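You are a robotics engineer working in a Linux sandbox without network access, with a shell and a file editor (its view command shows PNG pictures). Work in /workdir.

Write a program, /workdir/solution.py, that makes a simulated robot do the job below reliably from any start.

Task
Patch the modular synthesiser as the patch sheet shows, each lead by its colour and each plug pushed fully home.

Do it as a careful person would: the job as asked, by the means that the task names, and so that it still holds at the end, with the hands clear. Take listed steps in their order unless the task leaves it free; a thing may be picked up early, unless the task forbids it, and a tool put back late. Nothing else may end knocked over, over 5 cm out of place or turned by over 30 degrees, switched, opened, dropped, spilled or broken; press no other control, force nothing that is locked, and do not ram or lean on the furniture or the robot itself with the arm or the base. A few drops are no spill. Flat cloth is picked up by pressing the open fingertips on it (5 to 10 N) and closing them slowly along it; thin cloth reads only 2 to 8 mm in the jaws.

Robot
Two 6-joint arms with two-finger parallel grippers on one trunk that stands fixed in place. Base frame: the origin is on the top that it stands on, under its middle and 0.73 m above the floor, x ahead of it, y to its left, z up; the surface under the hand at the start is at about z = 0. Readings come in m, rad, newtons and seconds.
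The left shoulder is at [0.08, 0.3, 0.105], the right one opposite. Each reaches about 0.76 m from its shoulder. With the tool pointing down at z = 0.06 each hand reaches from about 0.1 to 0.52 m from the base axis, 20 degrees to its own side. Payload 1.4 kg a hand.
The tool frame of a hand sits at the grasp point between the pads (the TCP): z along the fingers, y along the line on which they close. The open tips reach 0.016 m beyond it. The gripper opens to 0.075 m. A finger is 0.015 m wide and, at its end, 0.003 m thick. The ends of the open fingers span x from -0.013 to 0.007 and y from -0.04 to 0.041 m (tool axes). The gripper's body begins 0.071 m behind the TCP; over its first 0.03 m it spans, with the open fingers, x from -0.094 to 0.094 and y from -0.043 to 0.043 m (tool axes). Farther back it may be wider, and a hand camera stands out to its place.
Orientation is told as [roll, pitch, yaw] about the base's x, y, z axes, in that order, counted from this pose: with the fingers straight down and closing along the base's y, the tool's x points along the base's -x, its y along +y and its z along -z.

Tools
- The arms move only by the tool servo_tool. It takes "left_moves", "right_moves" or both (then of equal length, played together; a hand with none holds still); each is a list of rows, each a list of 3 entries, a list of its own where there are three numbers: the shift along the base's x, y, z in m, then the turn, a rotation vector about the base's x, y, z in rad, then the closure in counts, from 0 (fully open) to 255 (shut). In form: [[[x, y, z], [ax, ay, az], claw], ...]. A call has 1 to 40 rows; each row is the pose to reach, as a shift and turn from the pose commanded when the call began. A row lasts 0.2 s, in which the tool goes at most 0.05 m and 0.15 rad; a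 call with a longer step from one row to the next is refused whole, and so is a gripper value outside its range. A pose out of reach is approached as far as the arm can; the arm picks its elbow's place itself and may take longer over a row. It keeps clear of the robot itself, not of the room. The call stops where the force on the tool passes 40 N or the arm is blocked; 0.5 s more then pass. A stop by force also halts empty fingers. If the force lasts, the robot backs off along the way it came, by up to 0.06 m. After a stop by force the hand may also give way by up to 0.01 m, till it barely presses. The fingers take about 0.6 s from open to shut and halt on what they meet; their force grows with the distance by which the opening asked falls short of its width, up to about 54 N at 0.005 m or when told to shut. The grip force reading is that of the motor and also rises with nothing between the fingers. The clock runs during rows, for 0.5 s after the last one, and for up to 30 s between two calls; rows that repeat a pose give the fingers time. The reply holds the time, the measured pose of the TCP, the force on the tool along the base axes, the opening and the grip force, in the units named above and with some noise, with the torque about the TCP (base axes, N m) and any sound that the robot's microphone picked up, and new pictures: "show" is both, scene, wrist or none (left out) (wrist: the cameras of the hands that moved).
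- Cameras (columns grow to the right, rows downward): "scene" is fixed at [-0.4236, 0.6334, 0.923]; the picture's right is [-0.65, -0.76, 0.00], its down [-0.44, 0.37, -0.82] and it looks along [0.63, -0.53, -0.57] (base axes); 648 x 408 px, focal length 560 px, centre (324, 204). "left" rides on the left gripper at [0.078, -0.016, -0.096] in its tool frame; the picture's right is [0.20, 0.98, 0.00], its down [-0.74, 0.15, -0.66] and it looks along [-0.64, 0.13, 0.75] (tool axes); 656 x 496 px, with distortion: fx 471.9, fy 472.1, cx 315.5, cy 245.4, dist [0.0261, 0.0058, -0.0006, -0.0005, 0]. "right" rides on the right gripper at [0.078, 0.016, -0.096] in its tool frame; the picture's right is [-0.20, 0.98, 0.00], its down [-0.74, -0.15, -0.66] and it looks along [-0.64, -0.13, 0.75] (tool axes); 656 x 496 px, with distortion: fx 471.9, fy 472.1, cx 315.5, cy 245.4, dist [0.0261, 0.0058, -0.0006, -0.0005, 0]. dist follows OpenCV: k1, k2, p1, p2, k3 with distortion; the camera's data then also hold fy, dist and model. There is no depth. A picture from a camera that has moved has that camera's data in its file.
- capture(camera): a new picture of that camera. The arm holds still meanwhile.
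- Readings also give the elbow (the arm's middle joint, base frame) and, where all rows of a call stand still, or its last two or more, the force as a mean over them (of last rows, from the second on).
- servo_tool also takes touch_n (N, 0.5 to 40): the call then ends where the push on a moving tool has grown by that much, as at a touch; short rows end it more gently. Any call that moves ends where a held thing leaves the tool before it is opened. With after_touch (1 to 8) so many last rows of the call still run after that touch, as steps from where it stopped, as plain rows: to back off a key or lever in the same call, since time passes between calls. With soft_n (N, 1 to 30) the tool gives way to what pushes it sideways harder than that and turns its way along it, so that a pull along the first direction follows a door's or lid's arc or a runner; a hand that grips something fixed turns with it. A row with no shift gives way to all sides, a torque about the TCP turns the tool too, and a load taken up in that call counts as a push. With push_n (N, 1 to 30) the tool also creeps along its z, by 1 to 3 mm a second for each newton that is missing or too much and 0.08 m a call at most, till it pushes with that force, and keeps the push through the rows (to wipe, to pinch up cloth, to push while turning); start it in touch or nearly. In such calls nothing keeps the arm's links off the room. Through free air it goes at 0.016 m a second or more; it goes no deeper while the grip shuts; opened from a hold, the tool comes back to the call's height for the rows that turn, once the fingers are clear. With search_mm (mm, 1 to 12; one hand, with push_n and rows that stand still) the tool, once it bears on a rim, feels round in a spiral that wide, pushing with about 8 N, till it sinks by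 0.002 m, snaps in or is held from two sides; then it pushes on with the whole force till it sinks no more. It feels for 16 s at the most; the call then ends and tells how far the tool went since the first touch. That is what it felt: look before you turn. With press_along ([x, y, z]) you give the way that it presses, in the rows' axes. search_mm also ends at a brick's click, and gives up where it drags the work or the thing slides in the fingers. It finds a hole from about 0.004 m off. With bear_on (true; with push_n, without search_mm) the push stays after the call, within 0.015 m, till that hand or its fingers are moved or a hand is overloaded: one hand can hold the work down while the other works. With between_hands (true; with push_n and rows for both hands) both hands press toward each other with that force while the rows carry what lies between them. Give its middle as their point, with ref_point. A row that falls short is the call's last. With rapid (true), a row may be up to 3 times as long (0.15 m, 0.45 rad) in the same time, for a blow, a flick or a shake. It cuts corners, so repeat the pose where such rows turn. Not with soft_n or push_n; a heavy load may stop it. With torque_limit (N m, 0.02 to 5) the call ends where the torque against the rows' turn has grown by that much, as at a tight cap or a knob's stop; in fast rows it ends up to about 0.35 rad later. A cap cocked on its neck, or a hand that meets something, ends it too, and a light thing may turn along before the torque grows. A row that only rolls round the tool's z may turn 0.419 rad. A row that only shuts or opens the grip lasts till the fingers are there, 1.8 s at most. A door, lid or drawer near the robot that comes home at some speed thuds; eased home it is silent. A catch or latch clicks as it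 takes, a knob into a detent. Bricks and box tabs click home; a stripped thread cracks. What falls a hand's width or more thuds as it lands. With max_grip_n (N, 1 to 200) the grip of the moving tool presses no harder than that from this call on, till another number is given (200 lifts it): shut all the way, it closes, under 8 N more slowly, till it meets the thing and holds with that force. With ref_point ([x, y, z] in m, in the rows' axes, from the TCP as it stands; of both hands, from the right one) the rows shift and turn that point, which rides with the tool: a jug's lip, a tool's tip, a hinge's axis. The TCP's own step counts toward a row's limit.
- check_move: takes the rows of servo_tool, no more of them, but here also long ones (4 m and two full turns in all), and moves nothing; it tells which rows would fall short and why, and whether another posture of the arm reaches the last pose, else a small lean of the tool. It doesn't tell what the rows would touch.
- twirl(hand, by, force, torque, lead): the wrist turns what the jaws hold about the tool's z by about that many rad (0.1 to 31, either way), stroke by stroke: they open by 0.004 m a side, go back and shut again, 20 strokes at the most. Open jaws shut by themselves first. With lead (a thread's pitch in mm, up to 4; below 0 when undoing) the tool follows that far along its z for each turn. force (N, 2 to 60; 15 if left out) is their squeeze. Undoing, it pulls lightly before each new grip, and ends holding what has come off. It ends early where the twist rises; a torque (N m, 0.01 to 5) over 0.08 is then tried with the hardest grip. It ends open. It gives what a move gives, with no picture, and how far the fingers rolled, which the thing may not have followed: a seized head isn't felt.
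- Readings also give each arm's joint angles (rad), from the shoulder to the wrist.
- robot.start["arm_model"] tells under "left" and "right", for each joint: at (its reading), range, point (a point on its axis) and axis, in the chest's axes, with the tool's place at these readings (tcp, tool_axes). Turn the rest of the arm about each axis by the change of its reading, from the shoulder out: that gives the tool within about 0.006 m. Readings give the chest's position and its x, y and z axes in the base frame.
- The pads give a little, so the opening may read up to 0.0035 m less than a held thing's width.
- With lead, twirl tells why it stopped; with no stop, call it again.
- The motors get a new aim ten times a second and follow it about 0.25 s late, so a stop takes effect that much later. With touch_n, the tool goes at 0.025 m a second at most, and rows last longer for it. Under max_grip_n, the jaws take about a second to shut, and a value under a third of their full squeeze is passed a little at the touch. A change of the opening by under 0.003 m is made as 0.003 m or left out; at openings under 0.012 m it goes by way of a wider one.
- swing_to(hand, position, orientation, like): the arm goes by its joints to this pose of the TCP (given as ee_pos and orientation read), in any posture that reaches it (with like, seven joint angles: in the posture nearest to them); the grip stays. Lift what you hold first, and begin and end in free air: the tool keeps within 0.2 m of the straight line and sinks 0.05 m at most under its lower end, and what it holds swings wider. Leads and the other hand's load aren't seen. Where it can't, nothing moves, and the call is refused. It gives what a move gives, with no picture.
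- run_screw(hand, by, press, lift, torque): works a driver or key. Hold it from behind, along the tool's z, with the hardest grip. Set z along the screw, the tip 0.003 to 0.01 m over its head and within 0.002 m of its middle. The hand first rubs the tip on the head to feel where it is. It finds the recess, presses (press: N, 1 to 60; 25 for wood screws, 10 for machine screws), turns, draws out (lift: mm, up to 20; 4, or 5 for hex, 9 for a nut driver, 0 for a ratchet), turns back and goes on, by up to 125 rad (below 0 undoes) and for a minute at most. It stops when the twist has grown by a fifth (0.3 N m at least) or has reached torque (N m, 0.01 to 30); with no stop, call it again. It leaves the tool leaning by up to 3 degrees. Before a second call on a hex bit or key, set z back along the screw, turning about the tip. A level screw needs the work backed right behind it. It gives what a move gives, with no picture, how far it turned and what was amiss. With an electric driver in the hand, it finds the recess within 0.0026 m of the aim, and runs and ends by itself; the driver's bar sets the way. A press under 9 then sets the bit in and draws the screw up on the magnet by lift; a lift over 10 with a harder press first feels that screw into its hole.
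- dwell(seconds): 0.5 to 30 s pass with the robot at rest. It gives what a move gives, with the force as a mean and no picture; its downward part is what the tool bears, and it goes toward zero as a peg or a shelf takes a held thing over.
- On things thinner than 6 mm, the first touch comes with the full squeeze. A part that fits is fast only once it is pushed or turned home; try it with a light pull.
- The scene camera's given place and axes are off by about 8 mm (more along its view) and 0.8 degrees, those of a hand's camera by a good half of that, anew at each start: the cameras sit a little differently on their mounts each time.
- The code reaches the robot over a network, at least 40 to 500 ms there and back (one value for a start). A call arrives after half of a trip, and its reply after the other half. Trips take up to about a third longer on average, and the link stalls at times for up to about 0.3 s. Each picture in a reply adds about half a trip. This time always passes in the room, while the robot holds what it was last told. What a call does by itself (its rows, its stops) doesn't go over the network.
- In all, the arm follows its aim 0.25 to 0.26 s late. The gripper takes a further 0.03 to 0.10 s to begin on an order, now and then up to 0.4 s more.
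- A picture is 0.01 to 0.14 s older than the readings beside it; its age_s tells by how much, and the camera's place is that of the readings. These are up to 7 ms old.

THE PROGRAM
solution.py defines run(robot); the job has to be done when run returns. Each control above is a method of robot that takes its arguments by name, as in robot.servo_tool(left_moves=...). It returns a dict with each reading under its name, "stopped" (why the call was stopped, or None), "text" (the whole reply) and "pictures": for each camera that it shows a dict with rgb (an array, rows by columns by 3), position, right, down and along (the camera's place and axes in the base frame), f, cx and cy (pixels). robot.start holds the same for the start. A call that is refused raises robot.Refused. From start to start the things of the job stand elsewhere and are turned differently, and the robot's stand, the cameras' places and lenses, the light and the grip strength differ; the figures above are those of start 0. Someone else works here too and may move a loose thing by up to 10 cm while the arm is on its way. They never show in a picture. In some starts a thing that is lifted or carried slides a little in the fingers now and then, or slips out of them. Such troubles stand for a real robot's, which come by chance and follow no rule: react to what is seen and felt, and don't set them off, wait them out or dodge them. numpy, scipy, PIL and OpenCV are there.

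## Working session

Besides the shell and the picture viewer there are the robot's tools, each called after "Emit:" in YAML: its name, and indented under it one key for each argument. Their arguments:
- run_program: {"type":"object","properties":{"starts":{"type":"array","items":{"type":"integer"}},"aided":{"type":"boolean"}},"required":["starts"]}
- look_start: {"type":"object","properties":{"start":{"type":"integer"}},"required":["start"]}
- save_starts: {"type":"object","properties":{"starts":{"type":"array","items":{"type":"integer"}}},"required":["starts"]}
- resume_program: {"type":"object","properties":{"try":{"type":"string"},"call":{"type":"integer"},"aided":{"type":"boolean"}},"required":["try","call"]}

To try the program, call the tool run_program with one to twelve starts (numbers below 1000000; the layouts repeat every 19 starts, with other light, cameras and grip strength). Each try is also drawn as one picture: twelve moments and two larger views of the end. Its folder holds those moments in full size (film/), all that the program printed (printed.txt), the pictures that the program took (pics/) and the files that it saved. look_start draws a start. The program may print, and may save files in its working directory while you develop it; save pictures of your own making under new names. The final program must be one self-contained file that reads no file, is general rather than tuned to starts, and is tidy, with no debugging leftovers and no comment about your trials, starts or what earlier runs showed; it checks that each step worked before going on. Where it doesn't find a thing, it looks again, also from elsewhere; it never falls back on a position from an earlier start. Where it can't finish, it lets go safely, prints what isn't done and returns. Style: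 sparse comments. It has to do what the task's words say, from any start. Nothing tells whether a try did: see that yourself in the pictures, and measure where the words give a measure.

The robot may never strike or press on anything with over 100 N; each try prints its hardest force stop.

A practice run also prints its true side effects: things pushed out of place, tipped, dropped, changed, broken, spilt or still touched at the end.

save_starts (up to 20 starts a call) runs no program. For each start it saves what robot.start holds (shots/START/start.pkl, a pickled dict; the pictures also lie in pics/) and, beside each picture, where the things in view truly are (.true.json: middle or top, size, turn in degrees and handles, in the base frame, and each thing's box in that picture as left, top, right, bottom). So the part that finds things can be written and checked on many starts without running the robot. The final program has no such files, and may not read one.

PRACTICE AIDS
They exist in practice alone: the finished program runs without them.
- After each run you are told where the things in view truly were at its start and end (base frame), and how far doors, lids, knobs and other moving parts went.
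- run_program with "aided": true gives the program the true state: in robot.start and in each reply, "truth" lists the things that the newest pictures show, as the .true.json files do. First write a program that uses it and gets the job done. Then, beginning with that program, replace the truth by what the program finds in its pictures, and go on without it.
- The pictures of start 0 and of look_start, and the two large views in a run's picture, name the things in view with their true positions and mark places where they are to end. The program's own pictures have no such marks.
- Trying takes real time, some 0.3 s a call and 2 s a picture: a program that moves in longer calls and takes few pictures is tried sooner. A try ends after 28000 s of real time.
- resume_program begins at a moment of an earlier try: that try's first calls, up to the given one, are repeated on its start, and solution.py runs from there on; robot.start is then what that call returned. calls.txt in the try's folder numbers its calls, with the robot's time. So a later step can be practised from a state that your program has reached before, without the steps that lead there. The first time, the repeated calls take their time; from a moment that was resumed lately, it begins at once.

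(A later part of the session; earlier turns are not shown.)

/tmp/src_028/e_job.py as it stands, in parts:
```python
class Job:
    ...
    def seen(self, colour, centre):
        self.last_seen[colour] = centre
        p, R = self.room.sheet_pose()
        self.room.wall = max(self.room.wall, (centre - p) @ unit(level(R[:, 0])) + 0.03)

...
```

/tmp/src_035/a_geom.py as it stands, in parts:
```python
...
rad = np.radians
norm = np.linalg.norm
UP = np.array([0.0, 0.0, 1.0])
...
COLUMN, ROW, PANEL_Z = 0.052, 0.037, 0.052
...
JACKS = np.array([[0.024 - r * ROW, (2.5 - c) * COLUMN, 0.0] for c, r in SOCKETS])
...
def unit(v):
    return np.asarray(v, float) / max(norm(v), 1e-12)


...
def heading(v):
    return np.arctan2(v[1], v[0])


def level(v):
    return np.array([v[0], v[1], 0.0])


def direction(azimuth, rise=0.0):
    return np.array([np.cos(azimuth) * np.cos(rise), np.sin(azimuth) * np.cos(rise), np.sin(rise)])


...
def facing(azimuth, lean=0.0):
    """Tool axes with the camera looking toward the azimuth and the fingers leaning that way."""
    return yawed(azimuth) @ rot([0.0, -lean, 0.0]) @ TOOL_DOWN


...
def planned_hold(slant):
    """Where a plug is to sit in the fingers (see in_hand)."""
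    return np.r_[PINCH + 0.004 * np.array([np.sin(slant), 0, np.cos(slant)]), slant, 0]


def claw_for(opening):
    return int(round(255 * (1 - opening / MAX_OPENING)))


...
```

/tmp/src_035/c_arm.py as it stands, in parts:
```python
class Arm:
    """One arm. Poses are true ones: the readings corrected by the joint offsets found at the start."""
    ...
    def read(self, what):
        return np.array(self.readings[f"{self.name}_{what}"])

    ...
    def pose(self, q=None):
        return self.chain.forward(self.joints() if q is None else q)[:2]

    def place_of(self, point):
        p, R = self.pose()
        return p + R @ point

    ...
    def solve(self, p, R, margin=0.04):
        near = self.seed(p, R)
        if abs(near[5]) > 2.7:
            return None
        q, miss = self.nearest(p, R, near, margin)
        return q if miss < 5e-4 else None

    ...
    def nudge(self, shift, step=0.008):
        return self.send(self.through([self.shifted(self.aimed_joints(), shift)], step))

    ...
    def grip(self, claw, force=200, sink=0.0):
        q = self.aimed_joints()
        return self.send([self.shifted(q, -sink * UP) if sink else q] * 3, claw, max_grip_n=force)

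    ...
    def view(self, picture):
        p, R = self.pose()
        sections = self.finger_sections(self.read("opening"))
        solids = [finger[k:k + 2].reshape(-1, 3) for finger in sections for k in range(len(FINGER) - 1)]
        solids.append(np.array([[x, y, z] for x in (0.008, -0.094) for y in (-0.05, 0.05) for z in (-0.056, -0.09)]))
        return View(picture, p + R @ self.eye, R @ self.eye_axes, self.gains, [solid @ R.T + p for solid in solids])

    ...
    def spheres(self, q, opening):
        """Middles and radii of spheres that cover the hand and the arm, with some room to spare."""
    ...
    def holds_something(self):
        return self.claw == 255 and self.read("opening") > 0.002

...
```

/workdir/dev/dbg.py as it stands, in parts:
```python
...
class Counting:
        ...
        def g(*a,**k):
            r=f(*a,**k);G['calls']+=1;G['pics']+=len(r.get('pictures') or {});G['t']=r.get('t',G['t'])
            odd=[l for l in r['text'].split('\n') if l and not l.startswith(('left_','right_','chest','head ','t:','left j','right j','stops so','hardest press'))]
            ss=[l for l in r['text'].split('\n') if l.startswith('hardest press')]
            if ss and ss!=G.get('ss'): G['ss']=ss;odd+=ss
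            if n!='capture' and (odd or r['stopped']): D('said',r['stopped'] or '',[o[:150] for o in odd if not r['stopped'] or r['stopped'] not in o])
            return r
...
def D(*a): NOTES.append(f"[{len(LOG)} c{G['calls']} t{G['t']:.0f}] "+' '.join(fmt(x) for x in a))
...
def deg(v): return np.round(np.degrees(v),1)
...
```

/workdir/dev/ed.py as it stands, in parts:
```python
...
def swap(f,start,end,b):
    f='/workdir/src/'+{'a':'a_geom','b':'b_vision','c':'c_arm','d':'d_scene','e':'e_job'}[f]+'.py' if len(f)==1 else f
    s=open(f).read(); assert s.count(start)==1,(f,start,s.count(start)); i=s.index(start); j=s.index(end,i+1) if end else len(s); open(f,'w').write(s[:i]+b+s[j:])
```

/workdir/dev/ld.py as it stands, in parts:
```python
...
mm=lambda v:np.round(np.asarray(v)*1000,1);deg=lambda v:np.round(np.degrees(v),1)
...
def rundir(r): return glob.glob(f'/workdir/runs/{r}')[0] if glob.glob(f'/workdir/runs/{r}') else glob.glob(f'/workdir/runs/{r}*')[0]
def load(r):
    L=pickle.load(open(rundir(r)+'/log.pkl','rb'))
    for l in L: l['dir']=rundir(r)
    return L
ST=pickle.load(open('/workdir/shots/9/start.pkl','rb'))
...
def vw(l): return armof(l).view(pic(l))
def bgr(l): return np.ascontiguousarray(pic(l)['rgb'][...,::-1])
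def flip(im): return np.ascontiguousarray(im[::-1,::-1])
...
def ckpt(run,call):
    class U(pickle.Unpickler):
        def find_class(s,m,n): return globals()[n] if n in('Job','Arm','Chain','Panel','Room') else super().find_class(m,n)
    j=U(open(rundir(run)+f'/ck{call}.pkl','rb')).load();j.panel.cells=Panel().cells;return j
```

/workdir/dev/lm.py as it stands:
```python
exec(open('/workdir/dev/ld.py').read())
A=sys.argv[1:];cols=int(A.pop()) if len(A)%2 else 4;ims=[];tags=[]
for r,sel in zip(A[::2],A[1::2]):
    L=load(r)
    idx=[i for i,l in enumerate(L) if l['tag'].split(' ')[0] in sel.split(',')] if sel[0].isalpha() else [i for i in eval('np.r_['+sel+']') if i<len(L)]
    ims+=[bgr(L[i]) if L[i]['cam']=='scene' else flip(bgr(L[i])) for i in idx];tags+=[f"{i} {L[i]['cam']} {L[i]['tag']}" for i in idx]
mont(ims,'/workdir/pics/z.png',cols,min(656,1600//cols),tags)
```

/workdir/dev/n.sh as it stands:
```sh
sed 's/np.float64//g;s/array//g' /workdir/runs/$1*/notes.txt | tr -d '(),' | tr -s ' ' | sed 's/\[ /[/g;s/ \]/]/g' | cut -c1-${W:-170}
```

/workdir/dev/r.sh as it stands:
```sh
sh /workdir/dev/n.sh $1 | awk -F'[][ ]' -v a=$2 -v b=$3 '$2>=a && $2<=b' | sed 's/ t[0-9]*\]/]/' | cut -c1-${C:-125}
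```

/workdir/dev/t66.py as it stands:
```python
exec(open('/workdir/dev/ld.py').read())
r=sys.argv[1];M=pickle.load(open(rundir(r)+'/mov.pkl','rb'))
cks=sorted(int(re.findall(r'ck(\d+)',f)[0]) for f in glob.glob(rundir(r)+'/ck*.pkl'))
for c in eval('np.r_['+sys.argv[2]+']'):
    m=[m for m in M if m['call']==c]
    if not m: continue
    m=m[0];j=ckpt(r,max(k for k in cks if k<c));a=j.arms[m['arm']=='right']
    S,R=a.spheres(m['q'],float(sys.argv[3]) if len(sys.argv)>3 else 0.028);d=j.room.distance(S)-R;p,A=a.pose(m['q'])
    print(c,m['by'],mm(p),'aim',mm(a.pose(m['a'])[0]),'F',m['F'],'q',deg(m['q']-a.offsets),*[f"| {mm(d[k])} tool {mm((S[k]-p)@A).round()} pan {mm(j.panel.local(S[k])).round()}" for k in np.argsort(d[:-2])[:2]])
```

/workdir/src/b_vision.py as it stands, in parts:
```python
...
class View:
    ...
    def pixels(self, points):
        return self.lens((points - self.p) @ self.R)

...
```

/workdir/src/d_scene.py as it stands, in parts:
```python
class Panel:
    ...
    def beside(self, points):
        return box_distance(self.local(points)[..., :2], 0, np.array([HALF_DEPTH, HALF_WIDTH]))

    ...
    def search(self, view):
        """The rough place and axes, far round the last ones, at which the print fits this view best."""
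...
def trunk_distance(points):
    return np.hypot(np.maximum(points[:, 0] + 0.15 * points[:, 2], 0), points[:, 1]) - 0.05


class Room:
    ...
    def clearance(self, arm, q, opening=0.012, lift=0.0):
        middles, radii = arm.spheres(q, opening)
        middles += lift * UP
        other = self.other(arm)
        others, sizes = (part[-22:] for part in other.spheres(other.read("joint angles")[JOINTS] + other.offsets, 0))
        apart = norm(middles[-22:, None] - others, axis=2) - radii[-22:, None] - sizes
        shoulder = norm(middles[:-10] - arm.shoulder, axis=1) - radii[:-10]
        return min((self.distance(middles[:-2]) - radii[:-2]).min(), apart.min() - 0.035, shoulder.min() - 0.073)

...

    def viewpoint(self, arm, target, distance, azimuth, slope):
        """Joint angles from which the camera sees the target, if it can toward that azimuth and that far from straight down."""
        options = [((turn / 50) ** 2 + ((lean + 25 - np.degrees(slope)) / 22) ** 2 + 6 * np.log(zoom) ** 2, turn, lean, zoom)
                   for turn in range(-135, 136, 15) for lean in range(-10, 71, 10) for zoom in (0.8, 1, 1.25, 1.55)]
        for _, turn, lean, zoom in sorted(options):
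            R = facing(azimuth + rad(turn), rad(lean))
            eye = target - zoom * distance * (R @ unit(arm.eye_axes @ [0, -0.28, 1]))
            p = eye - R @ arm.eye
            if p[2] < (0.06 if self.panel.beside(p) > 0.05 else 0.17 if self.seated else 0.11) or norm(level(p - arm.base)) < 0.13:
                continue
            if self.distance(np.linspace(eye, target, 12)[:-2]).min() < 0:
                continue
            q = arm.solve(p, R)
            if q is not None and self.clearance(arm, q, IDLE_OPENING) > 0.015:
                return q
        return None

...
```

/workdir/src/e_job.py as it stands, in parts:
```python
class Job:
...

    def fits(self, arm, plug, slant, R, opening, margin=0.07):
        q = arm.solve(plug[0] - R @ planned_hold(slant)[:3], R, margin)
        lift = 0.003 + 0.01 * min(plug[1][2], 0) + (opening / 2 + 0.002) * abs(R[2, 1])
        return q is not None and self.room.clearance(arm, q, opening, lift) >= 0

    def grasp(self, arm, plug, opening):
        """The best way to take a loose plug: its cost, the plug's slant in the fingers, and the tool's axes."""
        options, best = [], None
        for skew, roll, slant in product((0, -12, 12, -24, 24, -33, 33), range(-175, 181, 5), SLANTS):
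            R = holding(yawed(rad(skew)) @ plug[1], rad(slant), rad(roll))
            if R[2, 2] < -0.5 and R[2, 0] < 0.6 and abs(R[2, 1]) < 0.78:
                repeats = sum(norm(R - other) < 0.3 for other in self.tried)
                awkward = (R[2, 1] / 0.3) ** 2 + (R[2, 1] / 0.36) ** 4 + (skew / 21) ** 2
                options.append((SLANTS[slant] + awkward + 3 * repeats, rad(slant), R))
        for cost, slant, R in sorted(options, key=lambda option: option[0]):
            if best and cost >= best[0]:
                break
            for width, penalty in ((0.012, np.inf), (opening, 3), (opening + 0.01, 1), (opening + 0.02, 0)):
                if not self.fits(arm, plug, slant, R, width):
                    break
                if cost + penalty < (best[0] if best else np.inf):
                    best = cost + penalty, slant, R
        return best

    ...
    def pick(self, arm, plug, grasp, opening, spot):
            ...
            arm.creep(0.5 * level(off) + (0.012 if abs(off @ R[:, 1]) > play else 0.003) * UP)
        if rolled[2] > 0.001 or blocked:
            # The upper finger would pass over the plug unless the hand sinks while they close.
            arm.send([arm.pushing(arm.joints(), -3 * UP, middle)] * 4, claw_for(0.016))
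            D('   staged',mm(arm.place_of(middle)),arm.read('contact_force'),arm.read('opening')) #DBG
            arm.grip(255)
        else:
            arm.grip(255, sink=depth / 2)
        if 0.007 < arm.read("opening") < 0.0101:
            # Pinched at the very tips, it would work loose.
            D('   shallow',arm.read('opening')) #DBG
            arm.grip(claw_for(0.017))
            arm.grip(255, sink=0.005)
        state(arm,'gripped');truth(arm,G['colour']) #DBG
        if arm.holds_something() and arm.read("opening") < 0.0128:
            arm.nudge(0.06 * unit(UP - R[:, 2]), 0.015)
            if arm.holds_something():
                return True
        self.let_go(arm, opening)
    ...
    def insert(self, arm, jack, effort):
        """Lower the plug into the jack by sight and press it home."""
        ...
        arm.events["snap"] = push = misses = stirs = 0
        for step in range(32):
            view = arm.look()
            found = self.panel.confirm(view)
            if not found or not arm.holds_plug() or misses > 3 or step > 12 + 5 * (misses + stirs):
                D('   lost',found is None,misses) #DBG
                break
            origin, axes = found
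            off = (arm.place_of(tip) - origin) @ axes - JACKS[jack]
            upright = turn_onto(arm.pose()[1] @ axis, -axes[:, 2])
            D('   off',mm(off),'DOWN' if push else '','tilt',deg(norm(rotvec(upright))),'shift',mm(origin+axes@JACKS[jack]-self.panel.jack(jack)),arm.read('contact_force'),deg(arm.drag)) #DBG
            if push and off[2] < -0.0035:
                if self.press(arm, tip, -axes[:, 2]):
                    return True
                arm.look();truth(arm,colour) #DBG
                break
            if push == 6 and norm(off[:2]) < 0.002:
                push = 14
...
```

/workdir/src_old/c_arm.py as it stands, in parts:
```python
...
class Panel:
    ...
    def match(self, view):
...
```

View /workdir/pics/z.png

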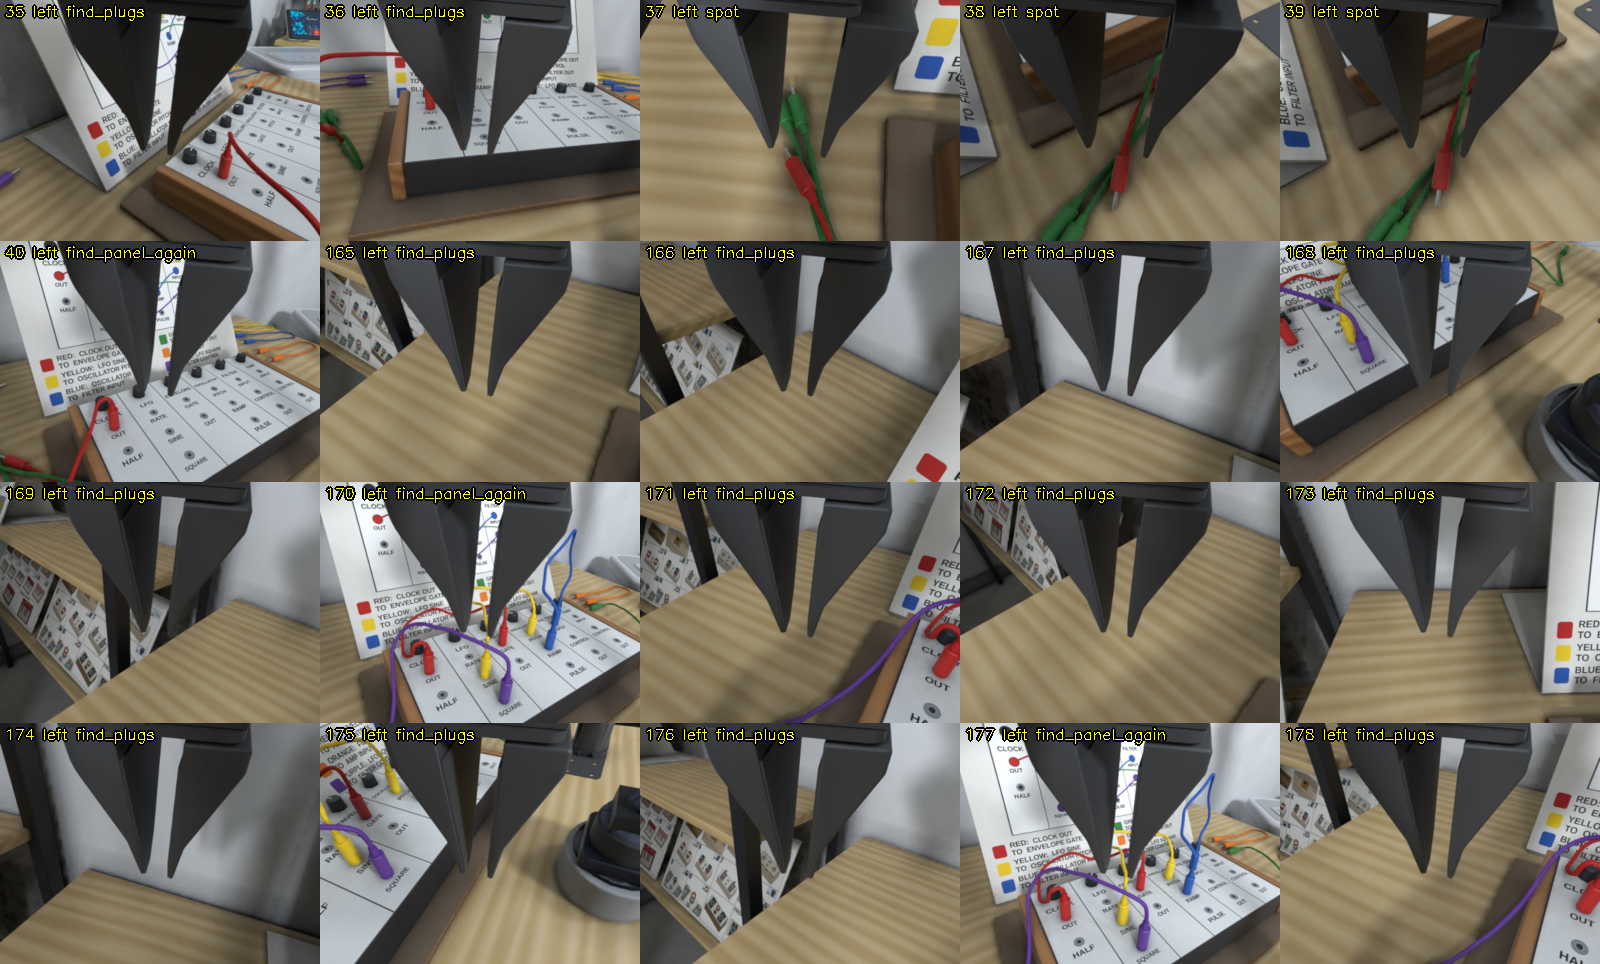

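```bash
cd /workdir; python3 dev/t66.py 036_start68 251:258 | cut -c1-200; python3 dev/t66.py 036_start72 490:496| cut -c1-200; grep -h "out of reach" runs/036*/notes.txt | cut -c1-250 | sed -n '1p;2p;7p;8p'; python3 - <<'E'
exec(open('/workdir/dev/ld.py').read())
a=Arm(None,'left',dict(ST));print(deg(a.chain.low),deg(a.chain.high))
E
grep -n "DOWN" runs/036_start72/notes.txt | sed -n '5,22p' | cut -c1-75
```

```text
251 travel [203.9 270.2  77.8] aim [206.9 268.3  75.9] F [-1.1  1.5 -0.1] q [ 22.   -4.6 124.6  78.5  93.7 -22. ] | 21.9 tool [-88. -14. -56.] pan [  8. 158.  59.] | 22.7 tool [-90. -40. -75.] pan [ -
253 bring [200.1 271.   43.1] aim [197.6 271.8  41.4] F [ 0.9 -1.1  2.5] q [ 19.7  -2.7 131.   69.6  92.7 -17.2] | 6.9 tool [-90. -40. -75.] pan [  2. 144.  46.] | 15.7 tool [-56. -28. -41.] pan [-23.
254 creep [197.6 271.3  36.8] aim [195.6 271.9  36. ] F [ 0.4 -0.7  1.4] q [ 20.   -2.7 132.5  68.   92.7 -17. ] | 8.5 tool [-90. -40. -75.] pan [ -1. 144.  39.] | 9.5 tool [-66. -30. -46.] pan [-18. 
255 creep [196.8 272.2  30.8] aim [196.8 272.2  30.8] F [ 2.5 -2.3  2.3] q [ 19.8  -2.  133.5  66.6  92.8 -17.1] | 3.3 tool [-66. -30. -46.] pan [-18. 170.  10.] | 5.1 tool [-77. -14. -51.] pan [  1. 
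257 creep [197.2 273.4  31. ] aim [200.6 272.8  35.8] F [-2.4 -0.3 -1. ] q [ 19.3  -1.7 133.2  66.9  92.7 -17.5] | 3.6 tool [-66. -30. -46.] pan [-18. 172.  10.] | 5.2 tool [-77. -32. -51.] pan [-10. 
491 travel [ 171.  -209.6   65.9] aim [ 170.8 -212.4   66. ] F [ 2.  -0.6  1. ] q [ 93.7 -29.6 149.2  67.6 120.2 -71. ] | 26.2 tool [-56. -28. -41.] pan [ -88. -191.   23.] | 26.4 tool [-66. -30. -46.
493 bring [ 170.8 -210.3   59.7] aim [ 170.8 -210.3   59.7] F [0.8 0.  1.8] q [ 93.8 -28.7 150.4  66.1 120.2 -71.3] | 22.7 tool [-56. -28. -41.] pan [ -89. -192.   16.] | 23.1 tool [-66. -30. -46.] pa
494 creep [ 171.  -211.4   59.1] aim [ 171.  -211.4   59.1] F [-0.7  0.3  1.2] q [ 93.8 -28.7 150.6  66.1 120.2 -71.3] | 22.9 tool [-56. -28. -41.] pan [ -88. -193.   15.] | 23.1 tool [-66. -30. -46.]
[82 c255 t544] said  ["left hand out of reach, approached as far as the arm can: row 4 (row 4: the arm would meet the robot's body; short by 0.005 m and 0.0 rad)"]
[83 c258 t547] said  ["left hand out of reach, approached as far as the arm can: row 3 (row 3: the arm would meet the robot's body; short by 0.006 m and 0.0 rad)"]
[173 c494 t776] said  ["right hand out of reach, approached as far as the arm can: row 2 (row 2: the arm would meet the robot's body; short by 0.005 m and 0.017 rad)"]
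[174 c497 t779] said  ["right hand out of reach, approached as far as the arm can: row 2 (row 2: the arm would meet the robot's body; short by 0.005 m and 0.0 rad)"]
[-148.  -88.   28.  -88.    2. -118.] [173. 118. 175.  84. 178. 118.]
96:[71 c188 t283]    off [ 0.1  0.5 -0.1] DOWN tilt 1.1 shift [-0.6  2.1 -1
97:[72 c190 t284]    off [ 0.1  0.5 -0.1] DOWN tilt 1.1 shift [-2.3  1.4 -2
102:[75 c197 t290]    off [ 0.1  0.6 -0. ] DOWN tilt 1.2 shift [-0.3  2.3 -
103:[76 c199 t292]    off [ 0.1  0.6 -0. ] DOWN tilt 1.1 shift [-2.   1.9 -
111:[82 c212 t303]    off [-0.3  0.8  0. ] DOWN tilt 1.4 shift [-1.1  1.7 -
112:[83 c214 t305]    off [-0.3  0.8 -0. ] DOWN tilt 1.4 shift [-2.2  1.8 -
125:[92 c235 t334]    off [ 0.3  0.  -3.5] DOWN tilt 0.7 shift [-0.4  1.3 -
126:[93 c237 t336]    off [ 0. -0. -9.] DOWN tilt 0.3 shift [-2.   1.7 -2.9
157:[107 c298 t466]    off [-0.5  1.  -0.1] DOWN tilt 0.7 shift [-2.   1.6 
158:[108 c300 t468]    off [-0.5  1.  -0.1] DOWN tilt 0.7 shift [-2.9  1.2 
163:[111 c307 t473]    off [-0.6  0.2 -0. ] DOWN tilt 0.8 shift [-1.8  1.7 
164:[112 c309 t475]    off [-0.6  0.2 -0.1] DOWN tilt 0.8 shift [-2.9  1.4 
169:[115 c316 t481]    off [-0.   0.5 -0. ] DOWN tilt 1.3 shift [-1.7  1.6 
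170:[116 c318 t483]    off [-0.   0.5 -0. ] DOWN tilt 1.3 shift [-2.7  1.5 
175:[119 c325 t489]    off [-0.7  0.2 -0. ] DOWN tilt 1.7 shift [-2.   1.  
176:[120 c327 t491]    off [-0.7  0.2 -0. ] DOWN tilt 1.7 shift [-3.2  0.9 
190:[130 c351 t520]    off [ 0.6 -0.4  0.8] DOWN tilt 0.5 shift [-0.7  0.9 
191:[131 c353 t522]    off [ 0.6 -0.4  0.8] DOWN tilt 0.5 shift [-2.5  1.1 
```

```bash
cd /workdir; cat > dev/t67.py <<'E'
exec(open('/workdir/dev/ld.py').read())
# zoom on the pin at the given pictures, with the believed tip drawn
ims=[]
A=sys.argv[1:]
for r,idx in zip(A[::2],A[1::2]):
    L=load(r);N=open(rundir(r)+'/notes.txt').read().split('\n')
    for i in eval('np.r_['+idx+']'):
        l=L[i];v=vw(l);p,R=l['pose'];tip=np.array([5,0,40.])
        for n in N:
            m=re.match(r'\[(\d+) c.*tip \[(.*?)\]',n)
            if m and int(m[1])<=i: tip=np.array(m[2].split(),float)
        uv=v.pixels(p+R@tip/1000);c=(uv+[0,25]).astype(int)
        im=cv2.resize(bgr(l)[c[1]-60:c[1]+60,c[0]-50:c[0]+50],None,fx=2.6,fy=2.6)
        cv2.circle(im,tuple(((uv-c+[50.5,60.5])*2.6).astype(int)),2,(255,0,255),-1)
        im=flip(im);cv2.putText(im,str(i),(3,14),0,0.5,(0,255,255));ims.append(im)
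while len(ims)%6: ims.append(0*ims[0])
cv2.imwrite('pics/z.png',np.vstack([np.hstack(ims[k:k+6]) for k in range(0,len(ims),6)]))
E
grep -n "DOWN" runs/036_start63/notes.txt | awk -F'[][ ]' '$2>195{printf "%s ",$2}'; python3 dev/t67.py 036_start72 65,70,74,81,90,91,105,106,110,114,118,129 036_start63 200,204,208,212,222,230
```

```text
202 203 206 207 210 211 214 215 223 226 227 231 234 235 245 
```

View /workdir/pics/z.png

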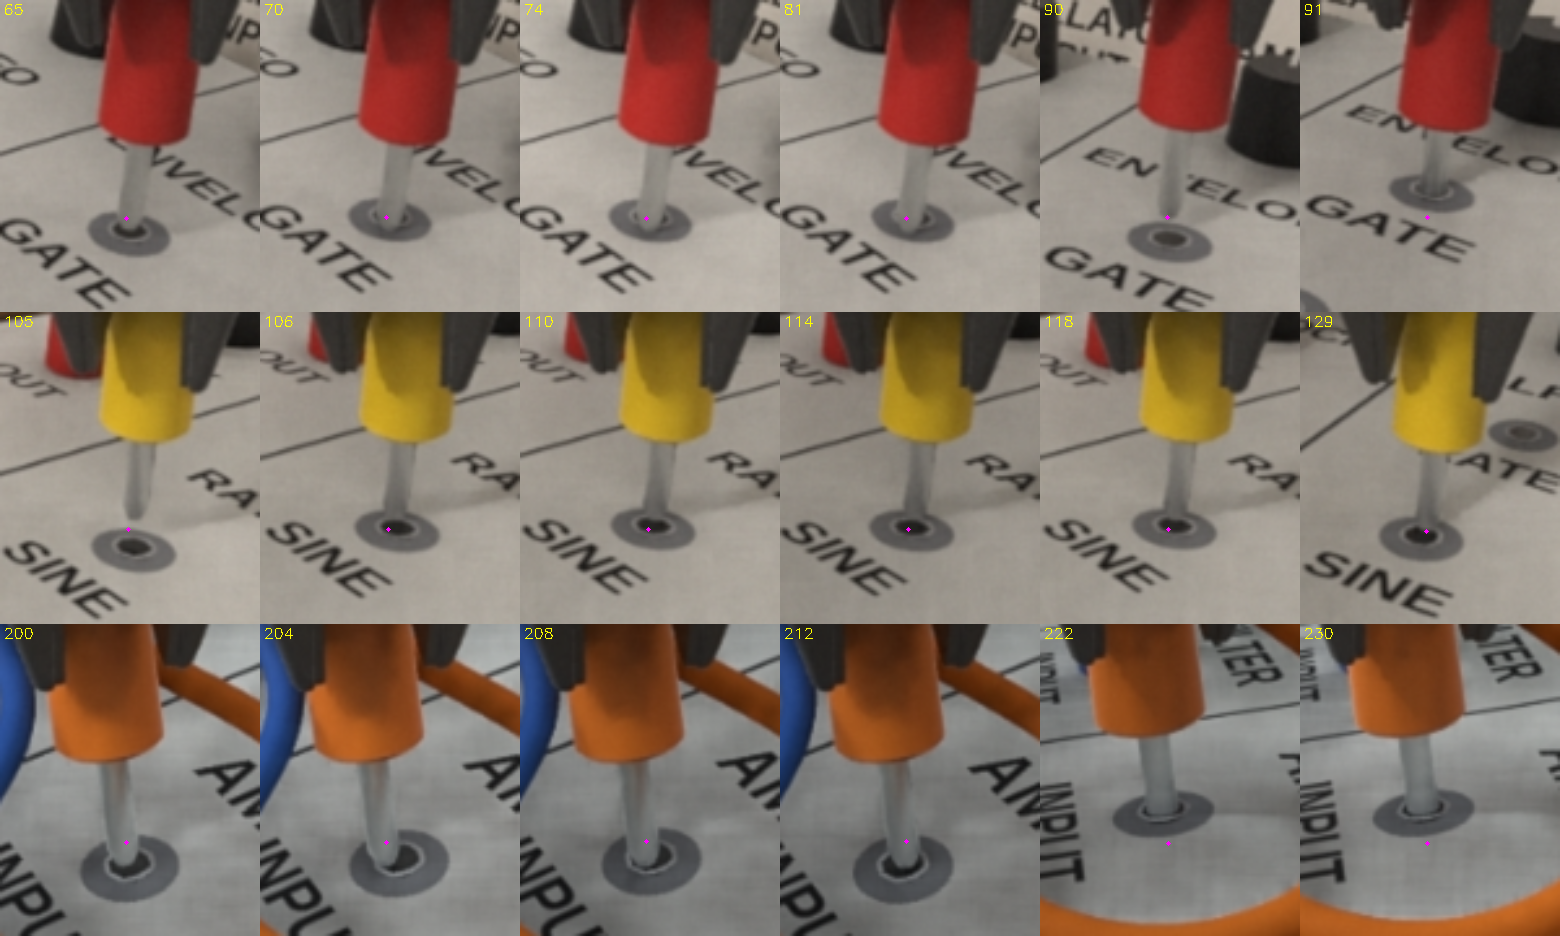

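```bash
cd /workdir; cat > dev/t68.py <<'E'
exec(open('/workdir/dev/ld.py').read())
rows=[]
for d in sorted(glob.glob('/workdir/runs/0[23]*/mov.pkl')):
    r=d.split('/')[-2]
    cks=sorted(int(re.findall(r'ck(\d+)',f)[0]) for f in glob.glob(rundir(r)+'/ck*.pkl'))
    if not cks: continue
    try: j=ckpt(r,cks[0])
    except Exception: continue
    bad={int(re.search(r' c(\d+)',l)[1]) for l in open(rundir(r)+'/notes.txt') if "robot's body" in l}
    for m in pickle.load(open(d,'rb')):
        a=j.arms[m['arm']=='right'];q=m['q']-a.offsets;p,A=a.pose(q)
        if norm(level(p-a.base))>0.2 and m['call'] not in bad: continue
        S,R=a.spheres(q,0.028);S,R=S[:-10],R[:-10]
        s=norm(S-a.shoulder,axis=1)-R;e=S-a.shoulder;e[:,2]=np.maximum(e[:,2],0);c=norm(e,axis=1)-R;k=c.argmin()
        rows.append((round(c.min()*1e3),round(s.min()*1e3),m['call'] in bad,r,m['call'],m['by'],mm((S[k]-p)@A).round(),mm(S[k]-a.base).round(),'trunk',round(1e3*(trunk_distance(S)-R).min())))
rows.sort(key=lambda x:x[0]);seen=set()
for x in rows:
    key=(x[3],x[2],x[4]//15)
    if key in seen or (not x[2] and x[0]>72): continue
    seen.add(key);print(*x)
E
python3 dev/t68.py
```

```text
Traceback (most recent call last):
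  File "/workdir/dev/t68.py", line 14, in <module>
    s=norm(S-a.shoulder,axis=1)-R;e=S-a.shoulder;e[:,2]=np.maximum(e[:,2],0);c=norm(e,axis=1)-R;k=c.argmin()
             ^^^^^^^^^^
AttributeError: 'Arm' object has no attribute 'shoulder'
```

```bash
cd /workdir; sed -i "s/q=m\['q'\]-a.offsets;/q=m['q']-a.offsets;a=AR[m['arm']];/; s/^rows=\[\]/rows=[];AR={n:Arm(None,n,dict(ST)) for n in('left','right')}/" dev/t68.py; python3 dev/t68.py
```

```text
56 56 True 028_start36 351 travel [  4.  40. -75.] [ 59.  -8. 138.] trunk 197
56 56 False 028_start36 946 creep [  4.  40. -75.] [67.  7. 96.] trunk 166
56 56 True 028_start36 947 creep [  4.  40. -75.] [67.  7. 96.] trunk 166
59 59 True 028_start30 865 travel [ 78.  15. -96.] [-18. -49. 167.] trunk 283
60 60 False 028_start30 507 travel [ 79. -17. -97.] [ 35.  18. 177.] trunk 240
61 61 True 028_start30 878 travel [ 78.  15. -96.] [ -2. -52. 170.] trunk 290
61 61 False 028_start36 944 travel [  4.  40. -75.] [ 64.  18. 134.] trunk 160
62 62 True 028_start30 600 travel [ 79. -17. -97.] [ 50.  21. 170.] trunk 244
62 63 False 036_start72 487 travel [-90.  40. -75.] [20. 72. 95.] trunk 54
64 64 False 029_start40 183 travel [-90. -40. -75.] [ 24. -72. 107.] trunk 132
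64 64 False 036_start72 267 travel [-90.  40. -75.] [ 66.  37. 103.] trunk 269
66 66 False 035_start49 215 creep [ 79. -17. -97.] [ 78.   2. 146.] trunk 250
66 66 True 035_start49 216 creep [ 79. -17. -97.] [ 78.   2. 146.] trunk 250
66 66 True 036_start72 506 creep [-44.  40. -75.] [ 27.  74. 107.] trunk 29
66 66 False 036_start72 507 grip [-44.  40. -75.] [ 27.  74. 107.] trunk 29
67 67 False 028_start30 566 travel [-90. -40. -75.] [ 46. -64. 103.] trunk 190
67 71 True 029_start40 185 bring [-90. -40. -75.] [ 30. -74.  82.] trunk 130
67 67 False 035_start49 225 creep [ 79. -17. -97.] [ 83.   4. 136.] trunk 252
68 68 True 024_start9 446 travel [ 78.  15. -96.] [ 52. -57. 152.] trunk 309
68 68 True 028_start30 511 travel [ 79. -17. -97.] [ 60. -43. 155.] trunk 222
68 74 False 028_start30 523 creep [-90. -40. -75.] [ 53. -59.  72.] trunk 189
68 68 True 028_start36 939 travel [ 78.  15. -96.] [ 44.   6. 183.] trunk 250
69 69 True 034_start16 687 creep [ 78.  15. -96.] [ 78. -28. 141.] trunk 273
69 69 True 036_start68 255 creep [ 79. -17. -97.] [ 77.  -3. 154.] trunk 243
69 69 True 036_start72 494 creep [-44.  40. -75.] [ 30.  75. 106.] trunk 33
70 70 False 029_start40 200 nudge [-90. -40. -75.] [ 37. -73. 106.] trunk 141
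70 71 False 036_start72 279 nudge [-90.  40. -75.] [73. 36. 88.] trunk 274
71 71 False 034_start59 698 travel [ 78.  15. -96.] [-36.  66. 161.] trunk 146
71 71 True 034_start59 747 bring [ 78.  15. -96.] [ 92.  17. 113.] trunk 199
71 71 True 034_start59 751 bring [ 78.  15. -96.] [ 91.  17. 113.] trunk 199
71 71 True 034_start59 765 bring [ 78.  15. -96.] [ 91.  18. 112.] trunk 198
71 71 True 034_start59 781 bring [ 78.  15. -96.] [ 91.  18. 112.] trunk 198
71 71 False 036_start68 257 creep [ 79. -17. -97.] [ 78.  -2. 155.] trunk 244
72 80 False 028_start30 525 grip [-90. -40. -75.] [ 58. -61.  69.] trunk 191
72 72 False 032_start40 98 creep [ 79. -17. -97.] [ 50. -72. 142.] trunk 191
77 82 True 029_start40 195 creep [-90. -40. -75.] [ 40. -79.  74.] trunk 133
236 236 True 024_start11 120 press [  4. -40. -75.] [ 49. 241. 137.] trunk 10
306 306 True 028_start21 290 press [ 79. -17. -97.] [  15. -328.  123.] trunk 25
317 317 True 024_start3 490 press [  4.  40. -75.] [ 129. -302.  130.] trunk 60
```

```bash
cd /workdir; cat > dev/t69.py <<'E'
exec(open('/workdir/dev/ld.py').read())
# grasps chosen for the plugs found in earlier runs
out=[]
for d in sorted(glob.glob('/workdir/runs/036*/notes.txt')):
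    r=d.split('/')[-2];cks=sorted(int(re.findall(r'ck(\d+)',f)[0]) for f in glob.glob(rundir(r)+'/ck*.pkl'));L=load(r)
    for n in open(d):
        m=re.match(r'\[(\d+) c(\d+) .*find (\w+) .*True \[\(array\(\[(.*?)\]\), np.float64\((.*?)\), np.float64\((.*?)\)',n)
        if not m: continue
        j=ckpt(r,max(k for k in cks if k<int(m[2])));j.tried=[];a=j.arms[L[int(m[1])-1]['cam']=='right']
        plug=np.array(eval(m[4]))/1000,direction(rad(float(m[5])),rad(float(m[6])));t=time.time();g=j.grasp(a,plug,0.028)
        print(r[9:],m[1],m[3],g and f"c{g[0]:.1f} s{deg(g[1]):.0f} roll{g[2][2,1]:.2f} skew{deg(np.arcsin(g[2][:,1]@plug[1])):.0f}".replace('-0.00','0.00').replace('skew-0','skew0'))
E
python3 dev/t69.py > /tmp/g0.txt; cat > /tmp/e.py <<'E'
import sys;sys.path.insert(0,'/workdir/dev');from ed import *
swap('e','    def fits(self','    def grasp(self','''    def fits(self, arm, plug, slant, R, opening, spare=0.0, margin=0.07):
        q = arm.solve(plug[0] - R @ planned_hold(slant)[:3], R, margin)
        lift = 0.003 + 0.01 * min(plug[1][2], 0) + (opening / 2 + 0.002) * abs(R[2, 1])
        return q is not None and self.room.clearance(arm, q, opening, lift + spare) >= spare

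''')
sub('e','''            for width, penalty in ((0.012, np.inf), (opening, 3), (opening + 0.01, 1), (opening + 0.02, 0)):
                if not self.fits(arm, plug, slant, R, width):
''','''            for width, spare, penalty in ((0.012, 0, np.inf), (opening, 0, 3), (opening, 0.005, 1), (opening, 0.01, 0)):
                if not self.fits(arm, plug, slant, R, width, spare):
''')
E
python3 /tmp/e.py; python3 dev/t69.py > /tmp/g1.txt; wc -l /tmp/g0.txt; diff -y --suppress-common-lines -W 110 /tmp/g0.txt /tmp/g1.txt
```

```text
97 /tmp/g0.txt
43 22 red c1.3 s76 roll-0.09 skew0		      |	43 22 red c3.3 s84 roll-0.26 skew-12
43 32 red c0.4 s60 roll0.00 skew0		      |	43 32 red c0.5 s60 roll-0.09 skew0
43 47 yellow c26.6 s120 roll-0.64 skew18	      |	43 47 yellow c28.6 s120 roll-0.64 skew18
43 60 yellow c1.3 s76 roll-0.09 skew0		      |	43 60 yellow c1.6 s76 roll-0.09 skew12
43 68 yellow c7.3 s84 roll0.26 skew-23		      |	43 68 yellow c5.9 s84 roll0.17 skew-32
43 97 green c2.1 s60 roll0.17 skew-24		      |	43 97 green c3.0 s60 roll0.09 skew-33
43 123 blue c1.1 s68 roll-0.09 skew12		      |	43 123 blue c1.2 s76 roll0.00 skew0
43 148 purple c1.3 s76 roll-0.09 skew0		      |	43 148 purple c1.9 s76 roll-0.17 skew12
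63 22 red c0.4 s60 roll0.00 skew0		      |	63 22 red c0.7 s60 roll0.00 skew12
63 49 yellow c5.4 s84 roll0.34 skew-22		      |	63 49 yellow c5.5 s84 roll0.26 skew-32
63 53 yellow c0.4 s60 roll0.00 skew0		      |	63 53 yellow c1.5 s60 roll0.09 skew0
63 101 green c0.7 s60 roll0.00 skew-12		      |	63 101 green c1.0 s68 roll0.00 skew-12
63 113 blue c1.3 s76 roll0.09 skew0		      |	63 113 blue c2.0 s84 roll0.00 skew0
63 152 purple c5.0 s60 roll-0.34 skew31		      |	63 152 purple c6.0 s60 roll-0.34 skew31
65 24 red c1.6 s76 roll-0.09 skew12		      |	65 24 red c2.4 s84 roll-0.17 skew0
65 49 yellow c4.1 s68 roll0.34 skew-22		      |	65 49 yellow c4.2 s68 roll0.26 skew-32
65 52 yellow c7.2 s60 roll-0.50 skew10		      |	65 52 yellow c10.2 s60 roll-0.50 skew10
65 78 green c0.8 s60 roll0.09 skew-12		      |	65 78 green c2.1 s60 roll0.17 skew-12
65 91 green c1.9 s76 roll0.17 skew-12		      |	65 91 green c1.6 s76 roll0.09 skew-12
65 129 purple c5.3 s68 roll-0.34 skew31		      |	65 129 purple c5.8 s76 roll-0.34 skew31
65 150 orange c0.4 s60 roll0.00 skew0		      |	65 150 orange c0.7 s68 roll0.00 skew0
65 162 orange c1.9 s76 roll0.17 skew-12		      |	65 162 orange c2.3 s84 roll0.00 skew12
67 22 red c1.8 s60 roll-0.09 skew24		      |	67 22 red c2.0 s68 roll-0.26 skew12
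67 35 red c1.6 s68 roll-0.24 skew0		      |	67 35 red c1.9 s76 roll-0.16 skew11
67 58 yellow c10.5 s60 roll-0.57 skew0		      |	67 58 yellow c13.5 s60 roll-0.57 skew0
67 70 yellow c2.0 s84 roll0.00 skew0		      |	67 70 yellow c2.1 s84 roll0.09 skew0
67 111 blue c0.5 s60 roll-0.09 skew0		      |	67 111 blue c1.1 s68 roll0.09 skew12
67 151 purple c2.0 s68 roll-0.26 skew12		      |	67 151 purple c2.4 s68 roll-0.17 skew24
67 239 orange c2.0 s84 roll0.00 skew0		      |	67 239 orange c2.4 s84 roll-0.09 skew-12
68 22 red c2.0 s84 roll0.00 skew0		      |	68 22 red c2.4 s84 roll0.09 skew-12
68 42 red c3.3 s84 roll0.26 skew12		      |	68 42 red c4.3 s84 roll0.26 skew12
68 52 yellow c1.7 s68 roll0.26 skew0		      |	68 52 yellow c2.8 s68 roll0.34 skew0
68 56 yellow c5.6 s60 roll-0.42 skew22		      |	68 56 yellow c6.8 s60 roll-0.34 skew22
68 88 yellow c1.6 s76 roll-0.17 skew0		      |	68 88 yellow c3.0 s68 roll-0.26 skew23
68 99 green c1.0 s68 roll0.00 skew-12		      |	68 99 green c1.3 s76 roll0.09 skew0
68 102 green c0.7 s60 roll0.00 skew-12		      |	68 102 green c0.8 s68 roll0.09 skew0
68 114 green c2.0 s22 roll0.29 skew5		      |	68 114 green c2.6 s32 roll0.29 skew8
68 153 purple c0.4 s60 roll0.00 skew0		      |	68 153 purple c0.5 s60 roll-0.09 skew0
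72 22 red c1.3 s76 roll-0.09 skew0		      |	72 22 red c1.6 s76 roll-0.17 skew0
72 27 red c1.3 s76 roll-0.09 skew0		      |	72 27 red c1.6 s76 roll-0.17 skew0
72 97 yellow c0.0 s32 roll0.00 skew0		      |	72 97 yellow c2.2 s22 roll0.30 skew-10
72 137 yellow c1.9 s76 roll-0.17 skew12		      |	72 137 yellow c1.6 s76 roll-0.09 skew12
72 146 yellow c5.4 s92 roll-0.09 skew12		      |	72 146 yellow c4.4 s84 roll0.09 skew-24
72 160 green c17.3 s76 roll0.64 skew-18		      |	72 160 green c18.6 s60 roll0.64 skew-25
72 182 green c0.7 s60 roll0.00 skew-12		      |	72 182 green c0.8 s60 roll0.08 skew-12
72 187 green c1.1 s68 roll0.09 skew-12		      |	72 187 green c2.2 s76 roll0.26 skew0
72 213 blue c0.4 s60 roll0.00 skew0		      |	72 213 blue c0.7 s68 roll0.00 skew0
72 225 blue c0.7 s68 roll0.00 skew0		      |	72 225 blue c0.7 s60 roll0.00 skew-12
72 229 blue c0.4 s60 roll0.00 skew0		      |	72 229 blue c0.7 s68 roll0.00 skew0
72 239 purple c1.0 s68 roll0.00 skew12		      |	72 239 purple c2.0 s68 roll0.00 skew24
72 265 orange c1.1 s68 roll0.09 skew-12		      |	72 265 orange c1.2 s76 roll0.00 skew0
```

```bash
cd /workdir; cat > /tmp/e.py <<'E'
import sys;sys.path.insert(0,'/workdir/dev');from ed import *
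swap('e','    def fits(self','    def grasp(self','''    def fits(self, arm, plug, slant, R, opening, margin=0.07):
        q = arm.solve(plug[0] - R @ planned_hold(slant)[:3], R, margin)
        lift = 0.003 + 0.01 * min(plug[1][2], 0) + (opening / 2 + 0.002) * abs(R[2, 1])
        return q is not None and self.room.clearance(arm, q, opening, lift) >= 0

''')
sub('e','''            for width, spare, penalty in ((0.012, 0, np.inf), (opening, 0, 3), (opening, 0.005, 1), (opening, 0.01, 0)):
                if not self.fits(arm, plug, slant, R, width, spare):
''','''            for width, penalty in ((0.012, np.inf), (opening, 3), (opening + 0.01, 1), (opening + 0.02, 0)):
                if not self.fits(arm, plug, slant, R, width):
''')
sub('d','shoulder.min() - 0.073','shoulder.min() - 0.077')
swap('d','    def viewpoint(self','            p = eye - R @ arm.eye','''    def viewpoint(self, arm, target, distance, azimuth, slope):
        """Joint angles from which the camera sees the target, if it can toward that azimuth and that far from straight down."""
        options = [((turn / 50) ** 2 + ((lean + 25 - np.degrees(slope)) / 22) ** 2 + 6 * np.log(zoom) ** 2 + 12 * abs(aside), turn, lean, zoom, aside)
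                   for turn, lean, zoom, aside in product(range(-135, 136, 15), range(-20, 71, 10), (0.8, 1, 1.25, 1.55), (0, -0.4, 0.4))]
        for _, turn, lean, zoom, aside in sorted(options):
            R = facing(azimuth + rad(turn), rad(lean))
            eye = target - zoom * distance * (R @ unit(arm.eye_axes @ [aside, -0.28, 1]))
''')
E
cat > dev/t70.py <<'E'
exec(open('/workdir/dev/ld.py').read())
j=ckpt('036_start68',534)
for a in j.arms[:1]:
  for x in (0.1,0.14,0.18,0.22):
    o=[]
    for y in (0.08,0.14,0.22,0.26,0.3,0.36,0.42):
        t=np.array([x,y*a.side,0]);t0=time.time();q=j.room.viewpoint(a,t,0.25,heading(t-a.base),rad(30))
        o.append(f"{'--' if q is None else 'ok'}{time.time()-t0:4.1f}")
    print(x,*o)
E
python3 dev/t70.py; python3 /tmp/e.py; python3 dev/t70.py
```

```text
0.1 ok 0.0 ok 0.0 -- 0.2 -- 0.1 -- 0.1 -- 0.2 ok 0.0
0.14 ok 0.0 ok 0.0 -- 0.4 -- 0.3 -- 0.2 -- 0.3 ok 0.0
0.18 ok 0.0 ok 0.0 ok 0.0 ok 0.0 -- 0.2 ok 0.0 ok 0.1
0.22 -- 0.1 -- 0.2 ok 0.0 ok 0.0 ok 0.0 ok 0.0 ok 0.0
0.1 ok 0.0 ok 0.0 ok 0.1 -- 0.8 -- 0.8 ok 0.1 ok 0.0
0.14 ok 0.0 ok 0.0 ok 0.1 ok 0.1 ok 0.1 ok 0.1 ok 0.0
0.18 ok 0.0 ok 0.0 ok 0.1 ok 0.0 ok 0.0 ok 0.0 ok 0.2
0.22 ok 0.6 -- 0.6 ok 0.0 ok 0.0 ok 0.0 ok 0.0 ok 0.0
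```

```bash
cd /workdir; cat > /tmp/e.py <<'E'
import sys;sys.path.insert(0,'/workdir/dev');from ed import *
swap('d','    def viewpoint(self','            R = facing(azimuth + rad(turn), rad(lean))','''    def viewpoint(self, arm, target, distance, azimuth, slope):
        """Joint angles from which the camera sees the target, if it can toward that azimuth and that far from straight down."""
        def cost(option):
            turn, lean, zoom, aside = option
            return (turn / 50) ** 2 + ((lean + 25 - np.degrees(slope)) / 22) ** 2 + 6 * np.log(zoom) ** 2 + 20 * abs(aside)

        target = level(target) + max(target[2], PANEL_Z * (self.panel.beside(target) < 0)) * UP
        options = product(range(-135, 136, 15), range(-20, 71, 10), (0.8, 1, 1.25, 1.55), (0, -0.4, 0.4))
        for turn, lean, zoom, aside in sorted(options, key=cost):
''')
sub('e','''        if 0.007 < arm.read("opening") < 0.0101:
            # Pinched at the very tips, it would work loose.
''','''        if not arm.holds_something() and arm.read("contact_force")[2] < 5:
            D('   deeper',arm.read('contact_force')) #DBG
            arm.grip(claw_for(opening))
            arm.nudge(-0.007 * UP)
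            arm.grip(255, sink=0.003)
        if 0.007 < arm.read("opening") < 0.0101:
            # Pinched at the very tips, it would work loose.
''')
sub('e','''            off = (arm.place_of(tip) - origin) @ axes - JACKS[jack]
''','''            beyond = (0, 0, 0.002, -0.002)[misses] * unit(level(view.R[:, 2]))
            off = (arm.place_of(tip) - beyond - origin) @ axes - JACKS[jack]
''')
E
python3 /tmp/e.py; grep -h "gripped.*open=0.0 " runs/03[2-6]*/notes.txt | sed 's/z=.*F=/F=/' | cut -c1-90
```

```text
[56 c154 t277] gripped p=[ 657.8 -274.5    9.3] F=[-2.5  0.2  1.8] open=0.0 gf=38.6
[62 c174 t324] gripped p=[ 682.7 -271.2   14.3] F=[-0.2 -0.6  1.9] open=0.0 gf=38.6
[77 c215 t433] gripped p=[ 698.4 -270.3   17.8] F=[-3.2  0.6  3.4] open=0.0 gf=38.4
[49 c137 t219] gripped p=[ 513.1 -365.3   19.4] F=[0.5 0.4 4.7] open=0.0 gf=41.5
[42 c158 t307] gripped p=[637.6 328.9  28.4] F=[-1.6 -0.2  1.9] open=0.0 gf=36.8
[128 c399 t692] gripped p=[ 252.3 -282.5   30.2] F=[-2.5 -0.9  2.8] open=0.0 gf=39.7
[148 c490 t782] gripped p=[354.4 241.2  37.2] F=[-1.   0.8  3.5] open=0.0 gf=38.7
[110 c335 t569] gripped p=[ 283.  -239.7   26.4] F=[-0.2  0.4  2.3] open=0.0 gf=41.7
[52 c157 t293] gripped p=[281.2 241.6  32.3] F=[-0.8 -0.4  1.5] open=0.0 gf=38.9
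[58 c175 t333] gripped p=[284.8 243.   28.3] F=[0.8 0.9 3.1] open=0.0 gf=39.4
[187 c594 t1018] gripped p=[284.8  12.3 101.7] F=[-3.1  3.  11.5] open=0.0 gf=45.5
[53 c166 t277] gripped p=[ 667.4 -260.7   18.4] F=[-0.6  0.2  4. ] open=0.0 gf=40.7
[40 c104 t201] gripped p=[316.8 275.5  31.8] F=[1.5 0.9 5.2] open=0.0 gf=43.6
[86 c269 t562] gripped p=[188.1 268.8  31.1] F=[-0.2 -1.1 11.4] open=0.0 gf=43.4
[100 c316 t653] gripped p=[360.2 312.2  37.6] F=[-2.9  1.6  8.1] open=0.0 gf=40.1
[108 c351 t740] gripped p=[ 231.4 -162.6   42.1] F=[-1.5  0.4  1.3] open=0.0 gf=42.9
[112 c364 t772] gripped p=[ 230.6 -160.    41.4] F=[-0.8 -0.5  0.2] open=0.0 gf=43.1
[116 c379 t815] gripped p=[ 243.7 -151.4   50.1] F=[ 0.2 -1.5  1.4] open=0.0 gf=42.2
[25 c58 t104] gripped p=[460.3 346.   21.2] F=[2.6 0.8 5.8] open=0.0 gf=44.3
[177 c507 t788] gripped p=[ 167.8 -214.7   59.9] F=[1.6 1.  1.4] open=0.0 gf=43.7
[227 c672 t1049] gripped p=[ 321.4 -292.1   24.6] F=[0.  1.5 9.4] open=0.0 gf=44.5
```

```bash
cd /workdir; python3 dev/lm.py 036_start72 22,23,24,225,226,141,142,143,144 036_start43 63,64,65,66,72,74 5; C=190 sh dev/r.sh 036_start72 142 145;  C=190 sh dev/r.sh 036_start43 64 67
```

```text
[142 c384] hold [-3.7 0.7 21.1] [64.1 0.5] 32.1 [1. 1. 1. 0. 0.] 0.0104 
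[143 c386] wipe 0.045 [5. 19.1] 26 found [-2.6 1. -0.9]
[143 c389] wiped [42.8 9.6 -3.2] 6.5 [-0.3 2.5 -1.] 4.5 0.0111
[144 c391] hold [-4.3 0.5 20.2] [35.7 0.1] 27.1 [1. 1. 1. 0. 0.] 0.01 
[144 c392] said stopped in row 4 left hand: the held thing left the tool; the commanded pose is now the measured one []
[144 c392] RESYNC 287.7 [-0.4 -1. -2.6]
[144 c392] TRAVEL FAILED 0.03732 0.007
[145 c396] refind [-1.2 -0.2 -1.4]
[145 c396] FAIL real 968 cpu 117.9
[145 c396] CHECKPOINT 396 yellow
[64 c196] wipe 0.045 [12. 13.] 26 found [-1.6 -0.3 -2.4]
[64 c199] wiped [46. 10. -3.] 3.9 [3.5 1.9 -0.6] 2.7 0.0111
[65 c201] hold [-6.3 0.2 18.9] [40.1 0.6] 25.4 [1. 0.8 1. 0. 0.] 0.0085 
[65 c202] said stopped in row 9 left hand: the held thing left the tool; the commanded pose is now the measured one ['heard: thud']
[65 c202] RESYNC 231.6 [-0.3 -0.4 -0.3]
[65 c202] TRAVEL FAILED 0.04234 0.007
[66 c206] refind [2.5 -1.4 -2.1]
[66 c206] FAIL real 527.4 cpu 69.16
[66 c206] CHECKPOINT 206 yellow
[67 c208] find yellow [250. 203. 0.] True [] []
```

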